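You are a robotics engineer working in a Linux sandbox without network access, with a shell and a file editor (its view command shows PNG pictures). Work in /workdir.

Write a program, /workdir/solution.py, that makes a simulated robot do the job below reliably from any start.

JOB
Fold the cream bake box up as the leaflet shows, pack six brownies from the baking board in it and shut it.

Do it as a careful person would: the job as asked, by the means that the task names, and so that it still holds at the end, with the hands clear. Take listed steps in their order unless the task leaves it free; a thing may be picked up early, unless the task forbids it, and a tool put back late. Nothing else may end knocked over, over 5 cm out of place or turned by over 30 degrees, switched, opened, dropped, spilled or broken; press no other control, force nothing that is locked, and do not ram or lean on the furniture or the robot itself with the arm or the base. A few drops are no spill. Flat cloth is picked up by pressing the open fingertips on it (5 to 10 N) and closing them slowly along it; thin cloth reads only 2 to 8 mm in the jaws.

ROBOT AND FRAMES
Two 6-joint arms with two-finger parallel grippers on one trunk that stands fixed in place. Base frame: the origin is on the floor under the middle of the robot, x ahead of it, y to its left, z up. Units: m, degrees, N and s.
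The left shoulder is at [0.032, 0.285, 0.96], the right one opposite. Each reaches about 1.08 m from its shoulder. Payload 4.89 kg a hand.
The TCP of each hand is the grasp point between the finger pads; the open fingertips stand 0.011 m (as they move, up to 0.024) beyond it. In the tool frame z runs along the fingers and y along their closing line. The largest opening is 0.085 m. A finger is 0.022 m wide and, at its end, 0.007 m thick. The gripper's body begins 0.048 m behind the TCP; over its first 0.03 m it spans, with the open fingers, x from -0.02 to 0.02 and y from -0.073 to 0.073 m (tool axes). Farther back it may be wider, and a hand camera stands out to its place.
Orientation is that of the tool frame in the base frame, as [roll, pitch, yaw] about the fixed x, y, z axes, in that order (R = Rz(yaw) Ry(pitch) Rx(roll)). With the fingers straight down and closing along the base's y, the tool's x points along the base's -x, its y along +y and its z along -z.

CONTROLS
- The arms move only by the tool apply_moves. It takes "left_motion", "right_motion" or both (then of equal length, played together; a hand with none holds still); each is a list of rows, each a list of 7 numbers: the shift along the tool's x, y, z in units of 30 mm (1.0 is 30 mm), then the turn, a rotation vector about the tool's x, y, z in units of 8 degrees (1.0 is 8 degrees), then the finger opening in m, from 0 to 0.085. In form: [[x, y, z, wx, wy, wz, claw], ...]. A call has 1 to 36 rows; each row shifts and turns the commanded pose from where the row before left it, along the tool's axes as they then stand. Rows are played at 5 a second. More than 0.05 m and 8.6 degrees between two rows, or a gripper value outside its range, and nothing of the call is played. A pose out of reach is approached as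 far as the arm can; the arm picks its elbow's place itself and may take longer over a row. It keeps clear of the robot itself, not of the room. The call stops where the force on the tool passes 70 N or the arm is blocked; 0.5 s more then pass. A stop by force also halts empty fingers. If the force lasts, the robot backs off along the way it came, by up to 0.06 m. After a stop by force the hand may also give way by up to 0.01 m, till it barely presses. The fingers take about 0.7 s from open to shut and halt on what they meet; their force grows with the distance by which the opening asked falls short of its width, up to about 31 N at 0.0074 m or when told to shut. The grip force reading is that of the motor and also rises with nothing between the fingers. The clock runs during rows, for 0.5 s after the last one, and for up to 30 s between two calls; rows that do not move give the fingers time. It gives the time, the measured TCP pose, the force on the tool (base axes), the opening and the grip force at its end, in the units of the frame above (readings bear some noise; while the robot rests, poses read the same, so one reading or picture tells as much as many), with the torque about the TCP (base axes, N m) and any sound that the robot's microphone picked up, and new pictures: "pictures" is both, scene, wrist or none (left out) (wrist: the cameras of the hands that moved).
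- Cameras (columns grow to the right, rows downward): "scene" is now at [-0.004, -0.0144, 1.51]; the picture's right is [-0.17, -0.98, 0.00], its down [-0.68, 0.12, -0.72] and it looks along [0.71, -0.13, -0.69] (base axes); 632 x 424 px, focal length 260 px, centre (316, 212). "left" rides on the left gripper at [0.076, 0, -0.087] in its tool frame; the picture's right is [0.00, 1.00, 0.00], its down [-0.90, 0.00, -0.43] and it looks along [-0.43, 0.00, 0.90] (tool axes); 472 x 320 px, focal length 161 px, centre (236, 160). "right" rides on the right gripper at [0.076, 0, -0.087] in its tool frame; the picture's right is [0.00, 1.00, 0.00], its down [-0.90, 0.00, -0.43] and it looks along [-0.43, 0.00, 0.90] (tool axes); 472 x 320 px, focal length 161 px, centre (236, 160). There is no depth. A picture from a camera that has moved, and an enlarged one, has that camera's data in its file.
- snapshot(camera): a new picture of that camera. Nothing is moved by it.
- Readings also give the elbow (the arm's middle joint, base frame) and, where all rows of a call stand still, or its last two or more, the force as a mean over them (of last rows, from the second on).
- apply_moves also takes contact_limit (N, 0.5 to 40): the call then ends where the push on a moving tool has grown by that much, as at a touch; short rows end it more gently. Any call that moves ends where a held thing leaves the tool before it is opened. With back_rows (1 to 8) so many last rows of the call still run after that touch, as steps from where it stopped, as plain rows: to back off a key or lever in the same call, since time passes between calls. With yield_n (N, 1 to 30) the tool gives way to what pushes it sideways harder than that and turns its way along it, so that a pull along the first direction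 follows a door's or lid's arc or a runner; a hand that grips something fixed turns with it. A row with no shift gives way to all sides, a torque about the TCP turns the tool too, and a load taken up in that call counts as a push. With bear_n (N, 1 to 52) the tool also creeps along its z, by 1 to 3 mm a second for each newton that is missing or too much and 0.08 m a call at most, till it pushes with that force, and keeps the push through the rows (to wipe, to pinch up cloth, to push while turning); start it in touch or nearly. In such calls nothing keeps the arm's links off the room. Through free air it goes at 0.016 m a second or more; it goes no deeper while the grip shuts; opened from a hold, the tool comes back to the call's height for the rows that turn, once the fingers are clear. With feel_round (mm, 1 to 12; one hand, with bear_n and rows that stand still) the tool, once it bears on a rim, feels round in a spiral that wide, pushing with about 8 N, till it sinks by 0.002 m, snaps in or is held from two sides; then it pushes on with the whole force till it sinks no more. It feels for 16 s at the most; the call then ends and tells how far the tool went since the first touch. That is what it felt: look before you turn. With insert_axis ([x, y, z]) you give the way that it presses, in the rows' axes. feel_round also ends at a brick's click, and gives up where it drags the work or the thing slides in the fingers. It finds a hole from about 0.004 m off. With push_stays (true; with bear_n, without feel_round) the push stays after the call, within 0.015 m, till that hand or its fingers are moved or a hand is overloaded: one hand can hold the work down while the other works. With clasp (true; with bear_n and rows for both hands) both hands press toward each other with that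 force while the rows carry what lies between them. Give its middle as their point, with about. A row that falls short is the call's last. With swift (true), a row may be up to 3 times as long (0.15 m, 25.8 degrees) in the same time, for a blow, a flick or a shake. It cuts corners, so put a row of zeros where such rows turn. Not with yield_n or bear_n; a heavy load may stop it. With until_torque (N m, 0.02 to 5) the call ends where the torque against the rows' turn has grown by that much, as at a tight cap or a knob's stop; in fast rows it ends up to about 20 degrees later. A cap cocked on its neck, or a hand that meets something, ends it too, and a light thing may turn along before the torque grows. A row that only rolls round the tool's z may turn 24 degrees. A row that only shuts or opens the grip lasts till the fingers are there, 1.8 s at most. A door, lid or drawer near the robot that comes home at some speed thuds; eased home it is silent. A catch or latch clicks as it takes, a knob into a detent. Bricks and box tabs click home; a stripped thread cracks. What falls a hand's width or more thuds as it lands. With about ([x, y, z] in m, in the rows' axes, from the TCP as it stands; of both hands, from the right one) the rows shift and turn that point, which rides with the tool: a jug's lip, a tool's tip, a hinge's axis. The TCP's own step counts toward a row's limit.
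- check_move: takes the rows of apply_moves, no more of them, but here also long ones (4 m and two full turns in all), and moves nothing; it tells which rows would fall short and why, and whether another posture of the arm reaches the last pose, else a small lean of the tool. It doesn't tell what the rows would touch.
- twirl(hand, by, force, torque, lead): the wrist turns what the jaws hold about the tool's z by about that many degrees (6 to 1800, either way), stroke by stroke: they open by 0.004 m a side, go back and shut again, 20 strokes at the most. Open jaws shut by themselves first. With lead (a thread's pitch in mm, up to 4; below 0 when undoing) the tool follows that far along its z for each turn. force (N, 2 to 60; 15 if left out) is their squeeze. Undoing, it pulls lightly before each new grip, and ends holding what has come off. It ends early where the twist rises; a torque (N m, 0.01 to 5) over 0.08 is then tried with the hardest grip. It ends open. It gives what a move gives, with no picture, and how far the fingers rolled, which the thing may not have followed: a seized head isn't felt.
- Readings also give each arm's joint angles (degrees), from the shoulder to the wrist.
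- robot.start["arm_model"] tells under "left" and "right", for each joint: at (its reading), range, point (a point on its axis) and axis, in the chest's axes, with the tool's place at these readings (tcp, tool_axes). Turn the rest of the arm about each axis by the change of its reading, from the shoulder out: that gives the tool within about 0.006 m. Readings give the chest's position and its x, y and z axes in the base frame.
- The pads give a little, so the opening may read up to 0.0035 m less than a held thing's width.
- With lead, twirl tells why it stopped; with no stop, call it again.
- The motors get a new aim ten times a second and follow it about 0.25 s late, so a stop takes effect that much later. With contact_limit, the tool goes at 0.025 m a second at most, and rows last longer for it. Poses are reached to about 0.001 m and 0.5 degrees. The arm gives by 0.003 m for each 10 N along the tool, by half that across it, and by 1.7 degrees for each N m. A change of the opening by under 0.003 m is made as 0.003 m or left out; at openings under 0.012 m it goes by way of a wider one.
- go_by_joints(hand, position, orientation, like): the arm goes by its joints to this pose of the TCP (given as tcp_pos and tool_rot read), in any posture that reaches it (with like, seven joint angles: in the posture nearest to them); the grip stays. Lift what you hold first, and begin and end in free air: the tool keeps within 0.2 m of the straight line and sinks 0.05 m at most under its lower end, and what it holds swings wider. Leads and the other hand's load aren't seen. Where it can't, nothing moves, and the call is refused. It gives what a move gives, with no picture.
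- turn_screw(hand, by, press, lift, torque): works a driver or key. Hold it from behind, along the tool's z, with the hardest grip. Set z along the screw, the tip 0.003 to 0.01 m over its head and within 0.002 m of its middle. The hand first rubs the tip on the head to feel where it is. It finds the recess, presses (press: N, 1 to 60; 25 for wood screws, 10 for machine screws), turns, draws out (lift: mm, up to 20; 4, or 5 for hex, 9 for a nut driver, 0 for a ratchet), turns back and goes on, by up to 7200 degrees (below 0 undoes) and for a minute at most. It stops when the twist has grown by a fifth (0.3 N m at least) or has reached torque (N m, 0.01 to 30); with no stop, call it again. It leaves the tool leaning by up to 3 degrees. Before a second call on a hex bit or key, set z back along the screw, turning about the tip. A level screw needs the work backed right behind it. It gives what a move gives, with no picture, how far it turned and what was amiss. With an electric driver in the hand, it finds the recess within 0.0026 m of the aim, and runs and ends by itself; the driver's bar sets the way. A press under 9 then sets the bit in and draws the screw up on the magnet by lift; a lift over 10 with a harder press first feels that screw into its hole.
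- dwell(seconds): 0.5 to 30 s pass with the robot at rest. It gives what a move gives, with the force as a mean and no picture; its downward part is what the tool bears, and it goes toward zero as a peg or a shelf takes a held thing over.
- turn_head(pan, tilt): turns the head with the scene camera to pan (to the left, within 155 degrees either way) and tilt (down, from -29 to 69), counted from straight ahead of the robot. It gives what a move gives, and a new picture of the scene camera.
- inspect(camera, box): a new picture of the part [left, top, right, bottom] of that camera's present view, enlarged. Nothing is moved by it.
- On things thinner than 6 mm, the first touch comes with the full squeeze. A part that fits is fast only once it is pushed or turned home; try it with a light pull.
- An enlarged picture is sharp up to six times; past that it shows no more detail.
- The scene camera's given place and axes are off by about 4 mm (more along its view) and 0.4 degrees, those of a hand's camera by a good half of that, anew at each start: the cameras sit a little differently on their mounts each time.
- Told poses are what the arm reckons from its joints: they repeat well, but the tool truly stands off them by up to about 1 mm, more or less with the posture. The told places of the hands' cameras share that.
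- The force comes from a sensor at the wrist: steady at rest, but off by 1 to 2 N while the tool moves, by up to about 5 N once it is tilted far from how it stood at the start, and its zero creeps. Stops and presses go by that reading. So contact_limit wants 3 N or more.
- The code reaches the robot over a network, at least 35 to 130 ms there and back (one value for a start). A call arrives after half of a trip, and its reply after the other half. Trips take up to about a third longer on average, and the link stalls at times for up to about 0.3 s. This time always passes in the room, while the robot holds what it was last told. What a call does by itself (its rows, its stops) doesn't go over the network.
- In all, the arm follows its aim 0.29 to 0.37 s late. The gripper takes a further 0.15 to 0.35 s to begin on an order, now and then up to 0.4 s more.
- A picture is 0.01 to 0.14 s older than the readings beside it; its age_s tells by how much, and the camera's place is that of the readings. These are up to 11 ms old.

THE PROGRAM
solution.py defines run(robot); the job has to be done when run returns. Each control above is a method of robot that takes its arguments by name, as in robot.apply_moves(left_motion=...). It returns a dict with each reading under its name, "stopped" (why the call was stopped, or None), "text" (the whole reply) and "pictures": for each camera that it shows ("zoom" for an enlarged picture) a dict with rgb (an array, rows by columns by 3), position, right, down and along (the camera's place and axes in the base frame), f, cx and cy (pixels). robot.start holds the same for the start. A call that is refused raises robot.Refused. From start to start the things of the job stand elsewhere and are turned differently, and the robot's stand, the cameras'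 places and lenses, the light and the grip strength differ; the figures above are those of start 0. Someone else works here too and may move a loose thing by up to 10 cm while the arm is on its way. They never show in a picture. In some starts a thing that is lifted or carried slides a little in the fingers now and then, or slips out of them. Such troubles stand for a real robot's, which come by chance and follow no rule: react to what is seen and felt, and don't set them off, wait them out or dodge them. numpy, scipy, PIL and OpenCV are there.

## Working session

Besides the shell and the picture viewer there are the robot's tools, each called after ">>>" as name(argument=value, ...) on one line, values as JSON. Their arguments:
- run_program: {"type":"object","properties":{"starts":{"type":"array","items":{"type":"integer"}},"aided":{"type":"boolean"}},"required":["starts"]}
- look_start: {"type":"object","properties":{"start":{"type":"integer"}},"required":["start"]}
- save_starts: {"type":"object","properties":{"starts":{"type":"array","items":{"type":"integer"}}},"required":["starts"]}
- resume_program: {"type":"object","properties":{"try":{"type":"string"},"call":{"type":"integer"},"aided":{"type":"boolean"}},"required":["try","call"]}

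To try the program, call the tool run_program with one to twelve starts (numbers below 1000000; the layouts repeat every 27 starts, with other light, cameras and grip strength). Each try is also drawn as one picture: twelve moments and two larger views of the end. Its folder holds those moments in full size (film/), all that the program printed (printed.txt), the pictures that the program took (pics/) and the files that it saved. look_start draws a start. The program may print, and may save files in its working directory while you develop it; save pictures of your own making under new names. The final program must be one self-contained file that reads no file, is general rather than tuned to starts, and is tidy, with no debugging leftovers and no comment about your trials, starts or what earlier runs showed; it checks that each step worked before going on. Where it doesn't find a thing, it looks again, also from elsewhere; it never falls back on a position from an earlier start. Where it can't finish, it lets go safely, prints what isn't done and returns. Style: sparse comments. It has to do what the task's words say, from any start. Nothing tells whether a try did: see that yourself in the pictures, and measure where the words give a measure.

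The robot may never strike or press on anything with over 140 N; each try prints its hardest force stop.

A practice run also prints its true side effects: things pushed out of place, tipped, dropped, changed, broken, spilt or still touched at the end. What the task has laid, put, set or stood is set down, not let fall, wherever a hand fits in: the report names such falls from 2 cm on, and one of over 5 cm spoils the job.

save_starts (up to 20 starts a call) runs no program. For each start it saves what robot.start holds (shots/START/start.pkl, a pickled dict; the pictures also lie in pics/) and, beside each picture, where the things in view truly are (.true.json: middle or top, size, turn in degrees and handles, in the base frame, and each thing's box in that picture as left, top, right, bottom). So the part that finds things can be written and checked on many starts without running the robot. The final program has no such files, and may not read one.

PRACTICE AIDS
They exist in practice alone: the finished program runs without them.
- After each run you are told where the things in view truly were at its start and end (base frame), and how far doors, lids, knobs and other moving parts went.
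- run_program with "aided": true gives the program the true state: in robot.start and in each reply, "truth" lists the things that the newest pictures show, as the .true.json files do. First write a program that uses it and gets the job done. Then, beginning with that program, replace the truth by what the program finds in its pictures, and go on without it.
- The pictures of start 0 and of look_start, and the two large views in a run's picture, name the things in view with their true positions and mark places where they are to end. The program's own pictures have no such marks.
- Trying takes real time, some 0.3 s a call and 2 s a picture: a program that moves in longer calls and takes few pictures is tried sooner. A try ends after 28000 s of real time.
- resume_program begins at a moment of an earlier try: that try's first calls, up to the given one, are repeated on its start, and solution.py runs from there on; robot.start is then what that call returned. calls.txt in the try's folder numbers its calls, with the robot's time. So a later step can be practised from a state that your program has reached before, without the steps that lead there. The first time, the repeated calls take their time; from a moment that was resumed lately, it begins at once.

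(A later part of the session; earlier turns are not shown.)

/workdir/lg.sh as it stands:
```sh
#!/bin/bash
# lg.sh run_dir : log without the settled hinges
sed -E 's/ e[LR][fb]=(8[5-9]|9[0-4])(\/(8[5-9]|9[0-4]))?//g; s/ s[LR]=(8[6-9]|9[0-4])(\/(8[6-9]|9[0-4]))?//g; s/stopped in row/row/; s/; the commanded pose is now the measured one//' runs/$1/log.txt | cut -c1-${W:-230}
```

```bash
cd /workdir; W=170 bash lg.sh 037_start2
```

```text
== 8 shut #388 t=0 real=381
    peek#392 wR=39 back=21 x=739 y=40 {'l': ([168, 0, 191], [0, 0, -2], 44)}
    peek#394 x=739 y=40 {'l': ([95, -45, 150], [-1, 0, -2], 44)}
  #395 t=787 here e=(2.1,-1.9,-0.0) sup=0.89/232 d=1.9
    peek#398 x=739 y=40 {'l': ([95, -45, 72], [-1, 4, 16], 45)}
  #399 t=792 here e=(2.0,-1.9,-0.0) sup=0.91/224 d=1.8
    peek#402 x=739 y=40 {'l': ([95, -45, 72], [-1, 4, 16], 45), 'r': ([-231, 308, 208], [-1, -1, 0], 0)}
    peek#404 flap=88 lid=-1 wL=39 x=739 y=40 {'l': ([95, -45, 71], [-1, 3, 16], 45), 'r': ([-25, 341, 91], [0, -2, -1], 0)}
    peek#406 flap=88 lid=4 wL=39 x=739 y=40 {'l': ([95, -45, 71], [0, 3, 16], 45), 'r': ([-25, 273, 148], [0, -2, -1], 0)}
    peek#408 flap=88 lid=10 wL=39 wR=39 x=740 y=40 {'l': ([95, -46, 71], [0, 3, 16], 45), 'r': ([-25, 164, 219], [0, -1, -2], 0)}
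    peek#410 flap=88 lid=15 wL=39 wR=39 x=740 y=40 {'l': ([95, -46, 71], [-1, 3, 16], 45), 'r': ([-26, 70, 222], [0, -1, -1], 0)}
    peek#412 flap=88 lid=15 wL=39 wR=39 x=740 y=40 {'l': ([95, -46, 71], [-1, 3, 16], 45), 'r': ([-26, 70, 223], [0, -1, -1], 0)}
    peek#414 flap=88 lid=9 wL=39 wR=39 x=740 y=40 {'l': ([95, -46, 71], [0, 3, 16], 45), 'r': ([-26, 118, 226], [0, -2, -1], 0)}
    peek#416 flap=88 lid=3 wL=39 x=740 y=40 {'l': ([95, -46, 71], [0, 3, 16], 45), 'r': ([-25, 308, 156], [0, -2, -2], 0)}
  #419 t=825 find_box e=(2.1,-2.1,-0.0) sup=0.91/186 back=39/39 lid=3 flap=90 wL=40 wR=39
  #419 t=825 find_box e=(2.3,-2.0,0.0) sup=0.89/186 back=40/39 lid=1 flap=90 wL=40 wR=38
   #420 ! row 2 (left hand): left
    peek#426 wR=39 flap=88 lid=3 back=39 wL=39 x=740 y=40 {'l': ([155, 215, 203], [-2, 0, -4], 0)}
    peek#430 wR=39 flap=88 lid=3 wL=39 back=39 x=740 y=40 {'r': ([-200, 219, 239], [2, -1, 1], 0)}
    peek#432 wL=39 wR=39 flap=88 lid=3 back=39 x=740 y=40 {'r': ([-155, 215, 137], [3, -1, 1], 0)}
  #433 t=845 here e=(2.4,-2.0,0.2) sup=0.89/193 d=0.4
    peek#435 wL=43 wR=40 flap=88 lid=4 back=49 x=744 y=38 {'l': ([106, 209, 145], [3, 0, -5], 0), 'r': ([-106, 208, 146], [-3, -1, 3], 0)}
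    peek#437 wL=40 wR=39 lid=9 flap=88 x=744 y=40 {'l': ([105, 83, 185], [-2, 0, -3], 0), 'r': ([-105, 83, 184], [2, 0, 0], 0)}
    peek#439 wR=28 wL=28 lid=59 flap=88 x=760 y=45 {'l': ([106, -17, 126], [-2, 1, -3], 0), 'r': ([-106, -17, 126], [1, 0, 3], 0)}
    peek#441 wR=28 wL=24 x=762 y=45 {'l': ([146, -30, 113], [-2, 0, -4], 0), 'r': ([-145, -30, 112], [3, -1, 0], 0)}
  #444 t=863 find_box  sup=0.52/132 back=89 lid=32 flap=90 wL=88 wR=88
  #444 t=863 find_box  sup=0.08/109 back=39 lid=20 flap=90 wL=40 wR=39
    peek#448 wR=28 lid=32 flap=88 x=762 y=45 {'l': ([136, 4, 156], [-2, 0, -3], 0)}
    peek#452 wL=24 wR=28 x=762 y=45 {'r': ([-137, 5, 155], [3, -1, 1], 0)}
  #453 t=874 here e=(1.7,10.8,0.1) sup=0.51/128 d=1.4
    peek#455 wR=28 wL=24 x=762 y=45 {'l': ([105, 4, 155], [-3, 0, -4], 0), 'r': ([-106, 5, 154], [2, -1, 0], 0)}
    peek#457 x=762 y=45 {'l': ([131, -31, 106], [-3, 0, -4], 0), 'r': ([-131, -30, 105], [3, -1, 1], 0)}
  #461 t=886 find_box  sup=0.52/126 back=89 lid=30 flap=90 wL=88 wR=88
  #461 t=886 find_box  sup=0.54/134 back=89 lid=30 flap=90 wL=88 wR=88
    peek#465 wR=28 lid=32 flap=88 x=762 y=45 {'l': ([137, 7, 158], [-2, 0, -3], 0)}
    peek#469 wR=28 wL=24 x=762 y=45 {'r': ([-137, 8, 157], [3, -1, 1], 0)}
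  #470 t=898 here e=(1.5,10.8,0.2) sup=0.53/137 d=0.2
    peek#472 wR=28 wL=24 lid=32 x=762 y=45 {'l': ([106, 8, 158], [-2, 0, -4], 0), 'r': ([-106, 8, 157], [2, -1, 0], 0)}
    peek#474 x=762 y=45 {'l': ([125, -31, 102], [-3, 0, -4], 0), 'r': ([-125, -31, 101], [3, -2, 0], 0)}
    peek#476 wR=28 x=762 y=45 {'l': ([147, -31, 112], [-3, 0, -4], 0), 'r': ([-146, -31, 112], [3, -1, 0], 0)}
  #479 t=911 find_box  sup=0.50/128 back=89 lid=30 flap=90 wL=88 wR=88
  #479 t=911 find_box  sup=0.49/139 back=90 lid=30 flap=90 wL=88 wR=88
  #482 t=913 find_box  sup=0.49/132 back=89 lid=30 flap=90 wL=88 wR=88
  #483 t=913 find_box  sup=0.50/138 back=90 lid=31 flap=90 wL=88 wR=88
  #485 t=913 find_box  sup=0.54/134 back=89 lid=33 flap=90 wL=88 wR=88
  #486 t=913 find_box  sup=0.48/135 back=90 lid=30 flap=90 wL=88 wR=88
    peek#490 wR=28 lid=32 flap=88 back=41 wL=24 x=762 y=45 {'l': ([137, 2, 153], [-2, 0, -4], 0)}
    peek#494 wR=28 wL=24 lid=32 flap=88 back=41 x=762 y=45 {'r': ([-138, 3, 152], [3, -1, 0], 0)}
  #495 t=928 here e=(1.6,10.8,-0.0) sup=0.51/131 d=1.0
    peek#497 wR=28 wL=24 lid=32 flap=88 back=41 x=762 y=45 {'l': ([106, 2, 153], [-1, 0, -4], 0), 'r': ([-107, 2, 152], [2, -1, 0], 0)}
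    peek#499 wR=28 wL=24 back=41 lid=32 x=762 y=45 {'l': ([132, -31, 106], [-2, -1, -4], 0), 'r': ([-132, -31, 104], [3, -1, 0], 0)}
  #503 t=940 find_box  sup=0.52/133 back=89 lid=30 flap=90 wL=88 wR=88
  #503 t=940 find_box  sup=0.49/130 back=89 lid=32 flap=90 wL=88 wR=88
  #506 t=942 find_box  sup=0.53/133 back=89 lid=30 flap=90 wL=88 wR=88
  #507 t=942 find_box  sup=0.49/136 back=89 lid=30 flap=90 wL=88 wR=88
STOP shut Trouble('tucking the wings in did not work')
== end #507 t=942 real=687
```

```bash
cd /workdir && wc -l src/*.py
```

```text
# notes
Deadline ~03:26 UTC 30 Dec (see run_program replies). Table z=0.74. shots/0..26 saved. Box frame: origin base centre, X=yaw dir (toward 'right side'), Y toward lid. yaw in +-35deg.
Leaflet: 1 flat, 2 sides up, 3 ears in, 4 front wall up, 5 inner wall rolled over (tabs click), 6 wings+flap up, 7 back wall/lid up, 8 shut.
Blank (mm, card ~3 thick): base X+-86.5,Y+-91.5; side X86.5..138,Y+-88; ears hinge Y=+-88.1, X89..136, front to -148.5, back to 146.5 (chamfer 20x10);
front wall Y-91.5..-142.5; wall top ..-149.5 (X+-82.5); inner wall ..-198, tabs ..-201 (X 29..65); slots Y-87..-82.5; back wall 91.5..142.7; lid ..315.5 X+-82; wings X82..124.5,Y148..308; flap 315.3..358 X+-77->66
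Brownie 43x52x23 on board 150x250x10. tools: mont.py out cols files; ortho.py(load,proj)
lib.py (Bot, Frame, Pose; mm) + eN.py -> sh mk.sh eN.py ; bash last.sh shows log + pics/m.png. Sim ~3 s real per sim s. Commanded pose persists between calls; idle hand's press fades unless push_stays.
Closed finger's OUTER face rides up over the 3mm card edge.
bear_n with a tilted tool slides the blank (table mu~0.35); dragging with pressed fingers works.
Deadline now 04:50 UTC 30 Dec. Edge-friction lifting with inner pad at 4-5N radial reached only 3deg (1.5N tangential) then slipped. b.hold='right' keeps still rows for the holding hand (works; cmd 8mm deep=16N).
Table 1.23x0.72, near edge x~0.61-0.68 parallel to y (layout 14: turned ~-42deg). Board often 2-5cm from blank's front end; leaflet foot ~0.38 behind near edge.
  113 src/a_geometry.py
  411 src/b_vision.py
  169 src/c_robot.py
  155 src/d_strokes.py
  510 src/e_job.py
  218 src/f_pack.py
 1576 total
```

```bash
cd /workdir && cat src/f_pack.py
```

```text
    # ---- packing

    def in_box(self):
        return [at_frame(PACKED, self.frame.child(*place)) for place in self.packed]

    def find_packed(self):
        """Make sure of the brownies in the box, and find any that have strayed into it or beside it."""
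        def shows(brownie):
            top = top_of(brownie)
            top = top[CARD.first_hit(self.box, picture.eye, top) > 1]
            return len(top) < 10 or picture.read(picture.brown, top).mean() > 0.45

        picture = self.eyes.zoom(self.frame.world([(x, y, 0) for x, y in rectangle(-90, 90, -90, 90)]), 90)
        self.packed = [place for place, brownie in zip(self.packed, self.in_box()) if shows(brownie)]
        for brownie in self.in_box():
            picture.strike_out(brownie)
        for state in find_brownies(picture, self.table, self.floor_at):
            if state['z'] == PACKED['z']:
                self.packed.append((*self.frame.local(frame_of(state).origin)[:2], state['yaw'] - self.box['yaw']))
            else:
                self.brownies = distinct([*self.brownies, state])

    def slots(self, across, others):
        """The next free place in each half of the box for a brownie that is held across this width."""
        box, length, slots = self.frame, 95 - across, []
        taken = np.vstack([*map(BROWNIE.points, others), box.world([(0, 200, 0)])])
        for s in (1, -1):
            later = max(0, 2 - sum(s * box.local(frame_of(state).origin)[0] > 0 for state in others if state['z'] == TABLE + 3))
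            places = ((y, box.child(s * (across / 2 + 6.5), y + length / 2, -90), room) for room in range(9, 3, -1)
                      for y in range(room - 83, 88 - room - length - later * (43 + room)))
            slots += itertools.islice(((y, place) for y, place, room in places
                                       if gap_to(taken, at_frame(self.box, place), (length, across)) >= room), 1)
        return [Frame(*place.origin[:2], TABLE + 3, place.yaw) for _, place in sorted(slots, key=lambda slot: slot[0])]

    def descent(self, take):
        return [self.raised(take + unit(take.p * (1, 1, 0)) * -60), take + 50 * UP]

    def ferry(self, start, end, lean, across):
        """The poses that carry a brownie: low over the table, higher only where the box's wall is near."""
        poses, swing = [], end.yaw - start.yaw
        for t in np.linspace(0, 1, 2 + int(max(np.linalg.norm(end.origin - start.origin) / 25, abs(swing) / 8))):
            x, y, _ = start.origin + (end.origin - start.origin) * t
            near = gap_to(vec(x, y, 0), self.box, (176, 186)) < 75
            poses.append(brownie_grip(Frame(x, y, HIGH if near else LOW, start.yaw + swing * t), lean, across - SQUEEZE))
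        return poses

    def packing_way(self, brownie):
        """The hand, the grip's frames on the brownie and in the box, its lean and its width; None if there is no way."""
        others = [state for state in self.brownies + self.in_box() if state is not brownie]
        things = np.vstack([CARD.points(self.box), *map(BROWNIE.points, others)])
        for across, extra in ((52, 0), (43, 90)):
            slots = self.slots(across, others)
            for slot, lean, hand, spin, flip in itertools.product(slots, (12, 0, 20, 27), (RIGHT, LEFT), (0, 180), (0, -1, 1)):
                end, lean = slot.child(0, 0, spin), lean * cos(spin)
                start = Frame(*frame_of(brownie).origin, end.yaw + wrap(brownie['yaw'] + extra - end.yaw, 180) + 180 * flip)
                take, put = brownie_grip(start, lean, across + 14), brownie_grip(end, lean, across + 4)
                if abs(start.yaw - end.yaw) < 200 and min(hand_gap(take, things), hand_gap(put, things)) > 0.5:
                    path = [*self.descent(take), take, *self.ferry(start, end, lean, across), put, self.raised(put)]
                    if self.hands.could(hand, path):
                        return hand, start, end, lean, across

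    def hover_over(self, brownie):
        """Bring a hand over the brownie and look closely; returns the way to pack it."""
        for _ in range(3):
            way = self.packing_way(brownie)
            if not way:
                raise Trouble('there is no way to take a brownie into the box')
            hand, start, end, lean, across = way
            self.park(OTHER[hand])
            _, hover = self.reach([(hand, self.descent(brownie_grip(start, lean, across + 14)))])
            self.hands.go({hand: hover})
            seen = fit_brownie(brownie, self.eyes.snap(hand), 15)
            if not seen:
                raise Trouble('the brownie is not where it was')
            shift, swing = np.hypot(seen['x'] - brownie['x'], seen['y'] - brownie['y']), wrap(seen['yaw'] - brownie['yaw'], 180)
            brownie.update(seen)
            if shift < 7 and abs(swing) < 12:
                return hand, Frame(*frame_of(seen).origin, start.yaw + swing), end, lean, across
        raise Trouble('the brownie does not stay in place')

    def set_down(self, hand, spot, lean, across):
        """Lower the held brownie onto the spot, and let go."""
        hands, down = self.hands, brownie_grip(spot, lean, across - SQUEEZE) + 1.5 * UP
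        try:
            hands.go({hand: slow(10, [down])}, guard=4)
        except Trouble:
            if hands.pose(hand).p[2] > down.p[2] + 10:
                raise
        release = brownie_grip(spot, lean, across + 4) + (hands.aim[hand].p - down.p)
        hands.go({hand: [release, release, *slow(15, [release + 62 * UP])]})

    def pack_one(self, brownie):
        hands = self.hands
        hand, start, end, lean, across = self.hover_over(brownie)
        take, path = brownie_grip(start, lean, across + 14), self.ferry(start, end, lean, across)
        hands.go({hand: [take + 28 * UP]})
        hands.go({hand: [take]}, guard=4)
        hands.go({hand: [brownie_grip(start, lean, across - SQUEEZE)] * 2})
        guess = at_frame({'z': HIGH}, end.child(0, 0, 90 * (across < 50)))
        try:
            hands.go({hand: [*slow(12, path[:1]), *slow(30, path[1:])]})
            held = settle_brownie(guess, self.eyes.snap(hand), {'x': 5, 'y': 5, 'yaw': 1})
            if not held:
                raise Slipped('the brownie is not in the fingers')
            if not self.box_in_place():
                raise Trouble('the box has been moved')
            slid = end.local(frame_of(held).origin)[0]
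            spot = end.child(np.clip(slid, -2, 2) - slid, 0, 0)
            hands.go({hand: [path[-1] + (spot.origin - end.origin)]})
            self.set_down(hand, spot, lean, across)
        except Trouble as trouble:
            if not isinstance(trouble, Slipped):
                hands.go({hand: slow(30, path[::-1])})
                self.set_down(hand, start, lean, across)
            raise
        self.packed.append((*self.frame.local(end.origin)[:2], guess['yaw'] - self.box['yaw']))

    def pack(self):
        def all_packed():
            self.find_goods()
            self.find_packed()
            return len(self.packed) >= 6

        def step(_):
            far_first = sorted(self.brownies, key=lambda state: -np.hypot(state['x'], state['y'] + 420))
            brownie = next(filter(self.packing_way, far_first), None)
            if not brownie:
                raise Trouble('no brownie that can be packed is to be seen')
            self.pack_one(brownie)

        self.move_box(125, 90)
        self.repeat('packing', all_packed, step, tries=14)

    # ---- shutting

    def bend_back_wall(self, _):
        """Crease the back wall upright while the box is held down by a side wall."""
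        def ways(hand):
            start = self.box['back'] + self.box['lid'] * 0.75 - 6
            return lambda box: self.lid_ways(box, [hand], 101, (55, 68), start)

        def rim(hand):
            return -86.5 * side_of(self.frame, self.table, hand), -45, 53

        hand = next((hand for hand in (RIGHT, LEFT) if self.workable(self.frame, ways(hand)(self.frame), rim(hand))), RIGHT)
        self.fold(ways(hand), rim(hand), {'back': 45, 'lid': 3}, {'back': (10, 75), 'lid': (-10, 30)})
        self.unpin()

    def tuck_wings(self, _):
        """Both hands press the wings in and draw the lid over by them, till they are inside the side walls."""
        back, lid = self.box['back'], self.box['lid']
        swing = [(angle, lid + (angle - back) / 8 + 0.7 * max(0, angle - max(back, 60))) for angle in span(back, 88, 4)]
        swing += [(88, angle) for angle in span(swing[-1][1], 66, 6)]
        strokes = {}
        for hand in HANDS:
            def touch(*angles, away=0):
                return wing_touch(self.frame, s, *angles, away)
            s = side_of(self.frame, self.table, hand)
            wing = self.box['wing', s]
            stroke = [touch(back, lid, wing, away=28), *slow(8, [touch(back, lid, angle) for angle in np.linspace(wing - 10, 95, 8)]),
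                      *slow(15, [touch(*angles, 95) for angles in swing]),
                      *slow(10, [touch(88, 66, 95, away=away) + away / 2 * UP for away in (3, 6, 12, 40)])]
            _, strokes[hand] = self.reach([(hand, way) for way in either_way(stroke, -self.table.R[:, 0])])
        if not self.box_in_place():
            raise Trouble('the box has been moved')
        self.hands.go({hand: stroke[:8] for hand, stroke in strokes.items()})
        self.expect({'back': 89, 'lid': 62, **dict.fromkeys(WINGS, 88)})
        self.hands.go({hand: stroke[8:] for hand, stroke in strokes.items()})
        self.park()
        self.look({'lid': (20, 80)})

    def press_lid(self, _):
        """One hand pushes the lid down while the other steers its flap in behind the front wall."""
        def steer_ways(hand):
            s = side_of(self.frame, self.table, hand)
            return [(hand, way) for lean in (0.3, 0.15)
                    for way in either_way(steer_stroke(self.frame, s, lean, self.box['flap']), -self.table.R[:, 0])]

        def push_ways():
            return [(hand, way) for hand in (RIGHT, LEFT) if any(self.could(*way) for way in steer_ways(OTHER[hand]))
                    for way in either_way(push_stroke(self.frame, side_of(self.frame, self.table, hand), min(self.box['lid'], 70)),
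                                          -self.table.R[:, 0])]

        pusher, (touch, first, *lower) = self.approach(push_ways)
        self.hands.go({pusher: [touch, first]})
        self.hands.pressing = {pusher: first}
        guide, steer = self.reach(steer_ways(OTHER[pusher]))
        self.hands.go({guide: steer[:3]})
        self.hands.go({guide: steer[3:6], pusher: lower[:3]})
        self.hands.pressing = {pusher: lower[2]}
        self.hands.go({guide: steer[6:]})
        self.hands.pressing = {}
        self.expect({'back': 90, 'lid': 91})
        self.hands.go({pusher: [*lower[3:], *lower[-1:] * 25, lower[-1] + 30 * UP]})
        self.park()
        self.look({'lid': (40, 95)})

    def shut(self):
        unknown = {'back': (10, 95), 'lid': (-10, 95)}
        self.repeat('bending the back wall', lambda: self.box['back'] > 33, self.bend_back_wall, unknown)
        self.repeat('tucking the wings in', lambda: self.box['back'] > 80 and self.box['lid'] > 45, self.tuck_wings, unknown)
        self.repeat('shutting the lid', lambda: self.box['back'] + self.box['lid'] > 176, self.press_lid, unknown)


def run(robot):
    job = Job(robot)
    steps = [('find the blank and the brownies', job.survey), ('fold the sides up', job.fold_sides),
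             ('fold the ears in', job.fold_ears), ('roll the front wall', job.fold_front),
             ('lock the front wall', job.seat_front), ("fold the lid's flap and wings", job.fold_lid_flaps),
             ('raise the lid', job.raise_lid), ('pack the brownies', job.pack), ('shut the box', job.shut)]
    for k, (name, step) in enumerate(steps):
        try:
            step()
        except (Trouble, robot.Refused) as trouble:
            print(f'Stopped: {trouble}. Not done: {", ".join(name for name, _ in steps[k:])}.')
            job.let_go()
            return
    print('The box is folded, packed with six brownies and shut.')
```

```bash
cd /workdir && cat src/d_strokes.py
```

```text
# ---------------------------------------------------------------- strokes
# A stroke is a list of poses for one hand, laid out in the box's frame. Its first pose is in free air.
# Card springs back to about half of its fold, so every crease is bent far past its final angle.

def leaning(toward, tilt):
    return axes(-(toward * sin(tilt) + UP * cos(tilt)), np.cross(UP, toward))


def slanted(out, rise):
    """The tool that points in from the side `out`, `rise` degrees above level, and its upper face's normal."""
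    normal = UP * cos(rise) - out * sin(rise)
    return axes(-(out * cos(rise) + UP * sin(rise)), normal), normal


def press_stroke(box, at, toward, tilt, gap, depth):
    """Hover, nearly touch, press down on the card with both fingertips."""
    hover, near, pressed = (box.tool(at + UP * (z + 11 * sin(tilt)), leaning(toward, tilt), gap) for z in (72, 6, -depth))
    return [hover, near, *slow(9, [pressed])]


def crease_stroke(box, hinge, out, length, top, rows, rise=42, start=-10):
    """Shut fingers slide under an overhanging panel, lift it and bend it over to `top`."""
    R, normal = slanted(out, rise)

    def at(angle, back=0):
        along, under = out * cos(angle) + UP * sin(angle), out * sin(angle) - UP * cos(angle)
        if angle <= rise:
            tip = length * along + 14 * R[:, 2] - 7 * normal
        else:
            tip = (length - 14) * along - 6 * np.clip(3 * cos(angle - rise), -1, 1) * normal
        return box.tool(vec(*hinge, 1.5) + tip + 1.5 * under - back * R[:, 2], R)

    bend = [at(start), *map(at, span(start, top, 9)), *[at(top)] * rows]
    return [at(start, 40), *slow(14, bend), *slow(25, [*map(at, span(top, top / 3, 14)), at(top / 3, 35)])]


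def lift_stroke(box, hinge, out, side, rise, edge, radius, top, rows, rest):
    """Shut fingers come from the side under an overhanging panel and swing it up to `top`."""
    R, _ = slanted(side, rise)
    finger = np.array([R @ (x, y * (7 + t / 6), -t) for x in (-11, 11) for y in (-1, 1) for t in range(0, 40, 2)])
    finger = finger[finger @ side <= 16]

    def at(angle):
        along, under = out * cos(angle) + UP * sin(angle), out * sin(angle) - UP * cos(angle)
        return box.tool(vec(*hinge, 1.5) + side * (edge - 16) + along * radius + under * (1.5 - (finger @ under).min()), R)

    low, step, away = -np.degrees(7 / radius) - 2, min(12, np.degrees(18 / radius)), box.R @ side * 70
    swing = [at(low), *map(at, span(low, top, step)), *[at(top)] * rows, *map(at, span(top, rest - 10, step))]
    return [at(low) + away, *slow(18, swing), at(rest - 10) + away]


def ear_stroke(box, s, t, angle):
    """The open jaws sweep an ear in, then squeeze it against its side wall."""
    up, inward = vec(s * cos(angle), 0, sin(angle)), vec(-s * sin(angle), 0, cos(angle))

    def at(depth, along, height=20, gap=50):
        return box.tool(vec(s * 86.5, t * 88.1, 1.5) + inward * depth + t * Y * along + up * height, axes(-up, inward), gap)

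    sweep = [at(33 * sin(a) - 1.5 * cos(a) - 11 * np.clip((100 - a) / 20, 0, 1) - 25, 33 * cos(a) + 1.5 * sin(a) + 11)
             for a in span(-30, 125, 14)]
    return [at(-72, 40, 70), *slow(14, [at(-72, 40), *sweep, at(2, -24), *[at(2, -24, gap=10)] * 5, at(2, -24, 65, 13)])]


def front_line(angle):
    return vec(0, -cos(angle), sin(angle))


def twist_stroke(box, front, lean):
    """Loose jaws over the inner wall twist a crease into the wall's top."""
    def at(wall, angle, gap, beyond):
        tip = vec(0, -91.5, 1.5) + 51 * front_line(wall) + (beyond + 11 * abs(sin(lean))) * front_line(angle)
        return box.tool(tip, axes(X * sin(lean) - front_line(angle) * cos(lean), -front_line(angle + 90)), gap)

    take = [(front, front, 60, 20), *[(front, front, 8, 20)] * 3, (44, 44, 8, 20), (44, 44, 8, -2)]
    twist = [(42, 60, 8, -2), (39, 75, 8, -1), (36, 90, 8, 1), (32, 105, 8, 3), (29, 120, 8, 3), *[(26, 133, 8, 3)] * 17]
    leave = [(30, 115, 8, 5), (35, 98, 30, 8), (35, 98, 50, 20), (35, 98, 50, 75)]
    return [at(front, front, 60, 72), *(pose for pace, part in ((14, take), (10, twist), (14, leave))
                                        for pose in slow(pace, [at(*values) for values in part]))]


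def roll_stroke(box, lean):
    """One finger backs the front wall while the other rolls the inner wall over the ears and down."""
    def at(front, top, inner, rise, radius, gap=None, back=0):
        along, normal, total = vec(0, cos(rise), -sin(rise)), vec(0, sin(rise), cos(rise)), front + top + inner
        touch = (vec(0, -91.5, 1.5) + 51 * front_line(front) + 7 * front_line(front + top) + 1.5 * front_line(total - 90)
                 + radius * front_line(total) - normal * 7 * np.clip((rise + 100 - total) / 20, 0, 1))
        gap = (touch[1] + 93) / sin(rise) if gap is None else gap
        tip = touch - normal * gap / 2 - along * (back + 11 * abs(sin(lean)))
        return box.tool(tip, axes(along * cos(lean) + X * sin(lean), -normal), gap)

    roll = [(25, 52, 2, 52, 24, 48), (40, 58, 2, 52, 24, 48), (55, 64, 3, 52, 24, 48), (68, 70, 4, 52, 24, 46),
            (80, 76, 5, 54, 24, 44), (90, 84, 8, 56, 26), (90, 90, 15, 62, 28), *[(90, 90, 30, 68, 30)] * 3,
            (90, 90, 45, 78, 36), *[(90, 90, 58, 90, 42)] * 3, *[(90, 88, 68, 98, 45)] * 4, (90, 84, 84, 100, 45),
            *[(90, 80, 95, 100, 45)] * 3, *[(90, 80, 100, 100, 45, 0)] * 7, *[(90, 90, 90, 90, 45, 0)] * 6]
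    done = 90, 90, 90, 90, 34, 30
    return [at(*roll[0], 15), *slow(8, [at(*values) for values in roll]), *slow(20, [*[at(*done)] * 3, at(*done, 60)])]


def seat_stroke(box, toward, tilt):
    """Shut fingertips press the rolled wall down till its tabs click into the slots."""
    hover, near, pressed = (box.tool((0, -87.5, z + 11 * sin(tilt)), leaning(toward, tilt)) for z in (85, 64, 38))
    return [hover, near, *slow(4, [pressed] * 5), *slow(12, [hover])]


def wall_grip(box, s, along, angle, lean, gap, height=23):
    up = vec(s * cos(angle), 0, sin(angle))
    R = axes(-up, X) @ turn(Y, lean)
    return box.tool(vec(s * 86.5, along, 1.5) + up * (height + 11 * abs(sin(lean))), R, gap)


def brownie_grip(spot, lean, gap):
    """The jaws across a brownie that stands at spot, closing along the spot's y."""
    return spot.tool((8 * sin(lean), 0, 9 + 10 * abs(sin(lean))), turn(Y, -lean) @ DOWN, gap)


def lid_point(back, lid, along):
    return vec(0, 91.5 + 51.2 * cos(back) + along * cos(back + lid), 1.5 + 51.2 * sin(back) + along * sin(back + lid))


def wing_touch(box, s, back, lid, wing, away=0):
    """Shut fingertips on the outside of a lid wing."""
    inside = vec(0, -sin(back + lid), cos(back + lid))
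    point = (lid_point(back, lid, 125) + s * X * (82.1 + away) + 27 * (s * X * cos(wing) + inside * sin(wing))
             + 1.5 * (s * X * sin(wing) - inside * cos(wing)))
    R, normal = slanted(s * X, 38)
    return box.tool(point - 7 * normal, R)


def poke(box, point, normal, along):
    """Shut fingers that point along `along` and just touch the plane through point."""
    R = axes(along, UP)
    return box.tool(point + normal * (11 * abs(R[:, 0] @ normal) + 7 * abs(R[:, 1] @ normal)), R)


def push_stroke(box, s, lid):
    """Shut fingertips push the lid down from this angle till it is home."""
    def at(angle, away=0):
        outside = vec(0, cos(angle), sin(angle))
        return poke(box, lid_point(90, angle, 135) + outside * (1.5 + away) + s * 15 * X, outside, -vec(s * 0.55, 0.35, 0.75))

    return [at(lid, 30), *slow(8, map(at, (lid - 4, 70, 73, 76, 79, 83, 87, 91, 94)))]


def steer_stroke(box, s, lean, flap):
    """Shut fingertips bend the lid's flap inward and follow it down to the front wall."""
    def at(lid, angle, away=0):
        outside, along = vec(0, cos(lid + angle), sin(lid + angle)), vec(0, -sin(lid + angle), cos(lid + angle))
        point = lid_point(90, lid, 172.8) + 17 * along + outside * (1.5 + away) + s * 40 * X
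        return poke(box, point, outside, -vec(s * 0.67, -lean, 0.67))

    aside = box.R @ vec(s * 80, 0, 25)
    return [at(70, flap, 15) + aside, at(70, flap, 15), *slow(8, [at(70, flap, 3), *(at(lid, 106) for lid in (70, 73, 76, 79))]),
            *slow(12, [at(79, 106, 15), at(79, 106, 15) + aside])]
```

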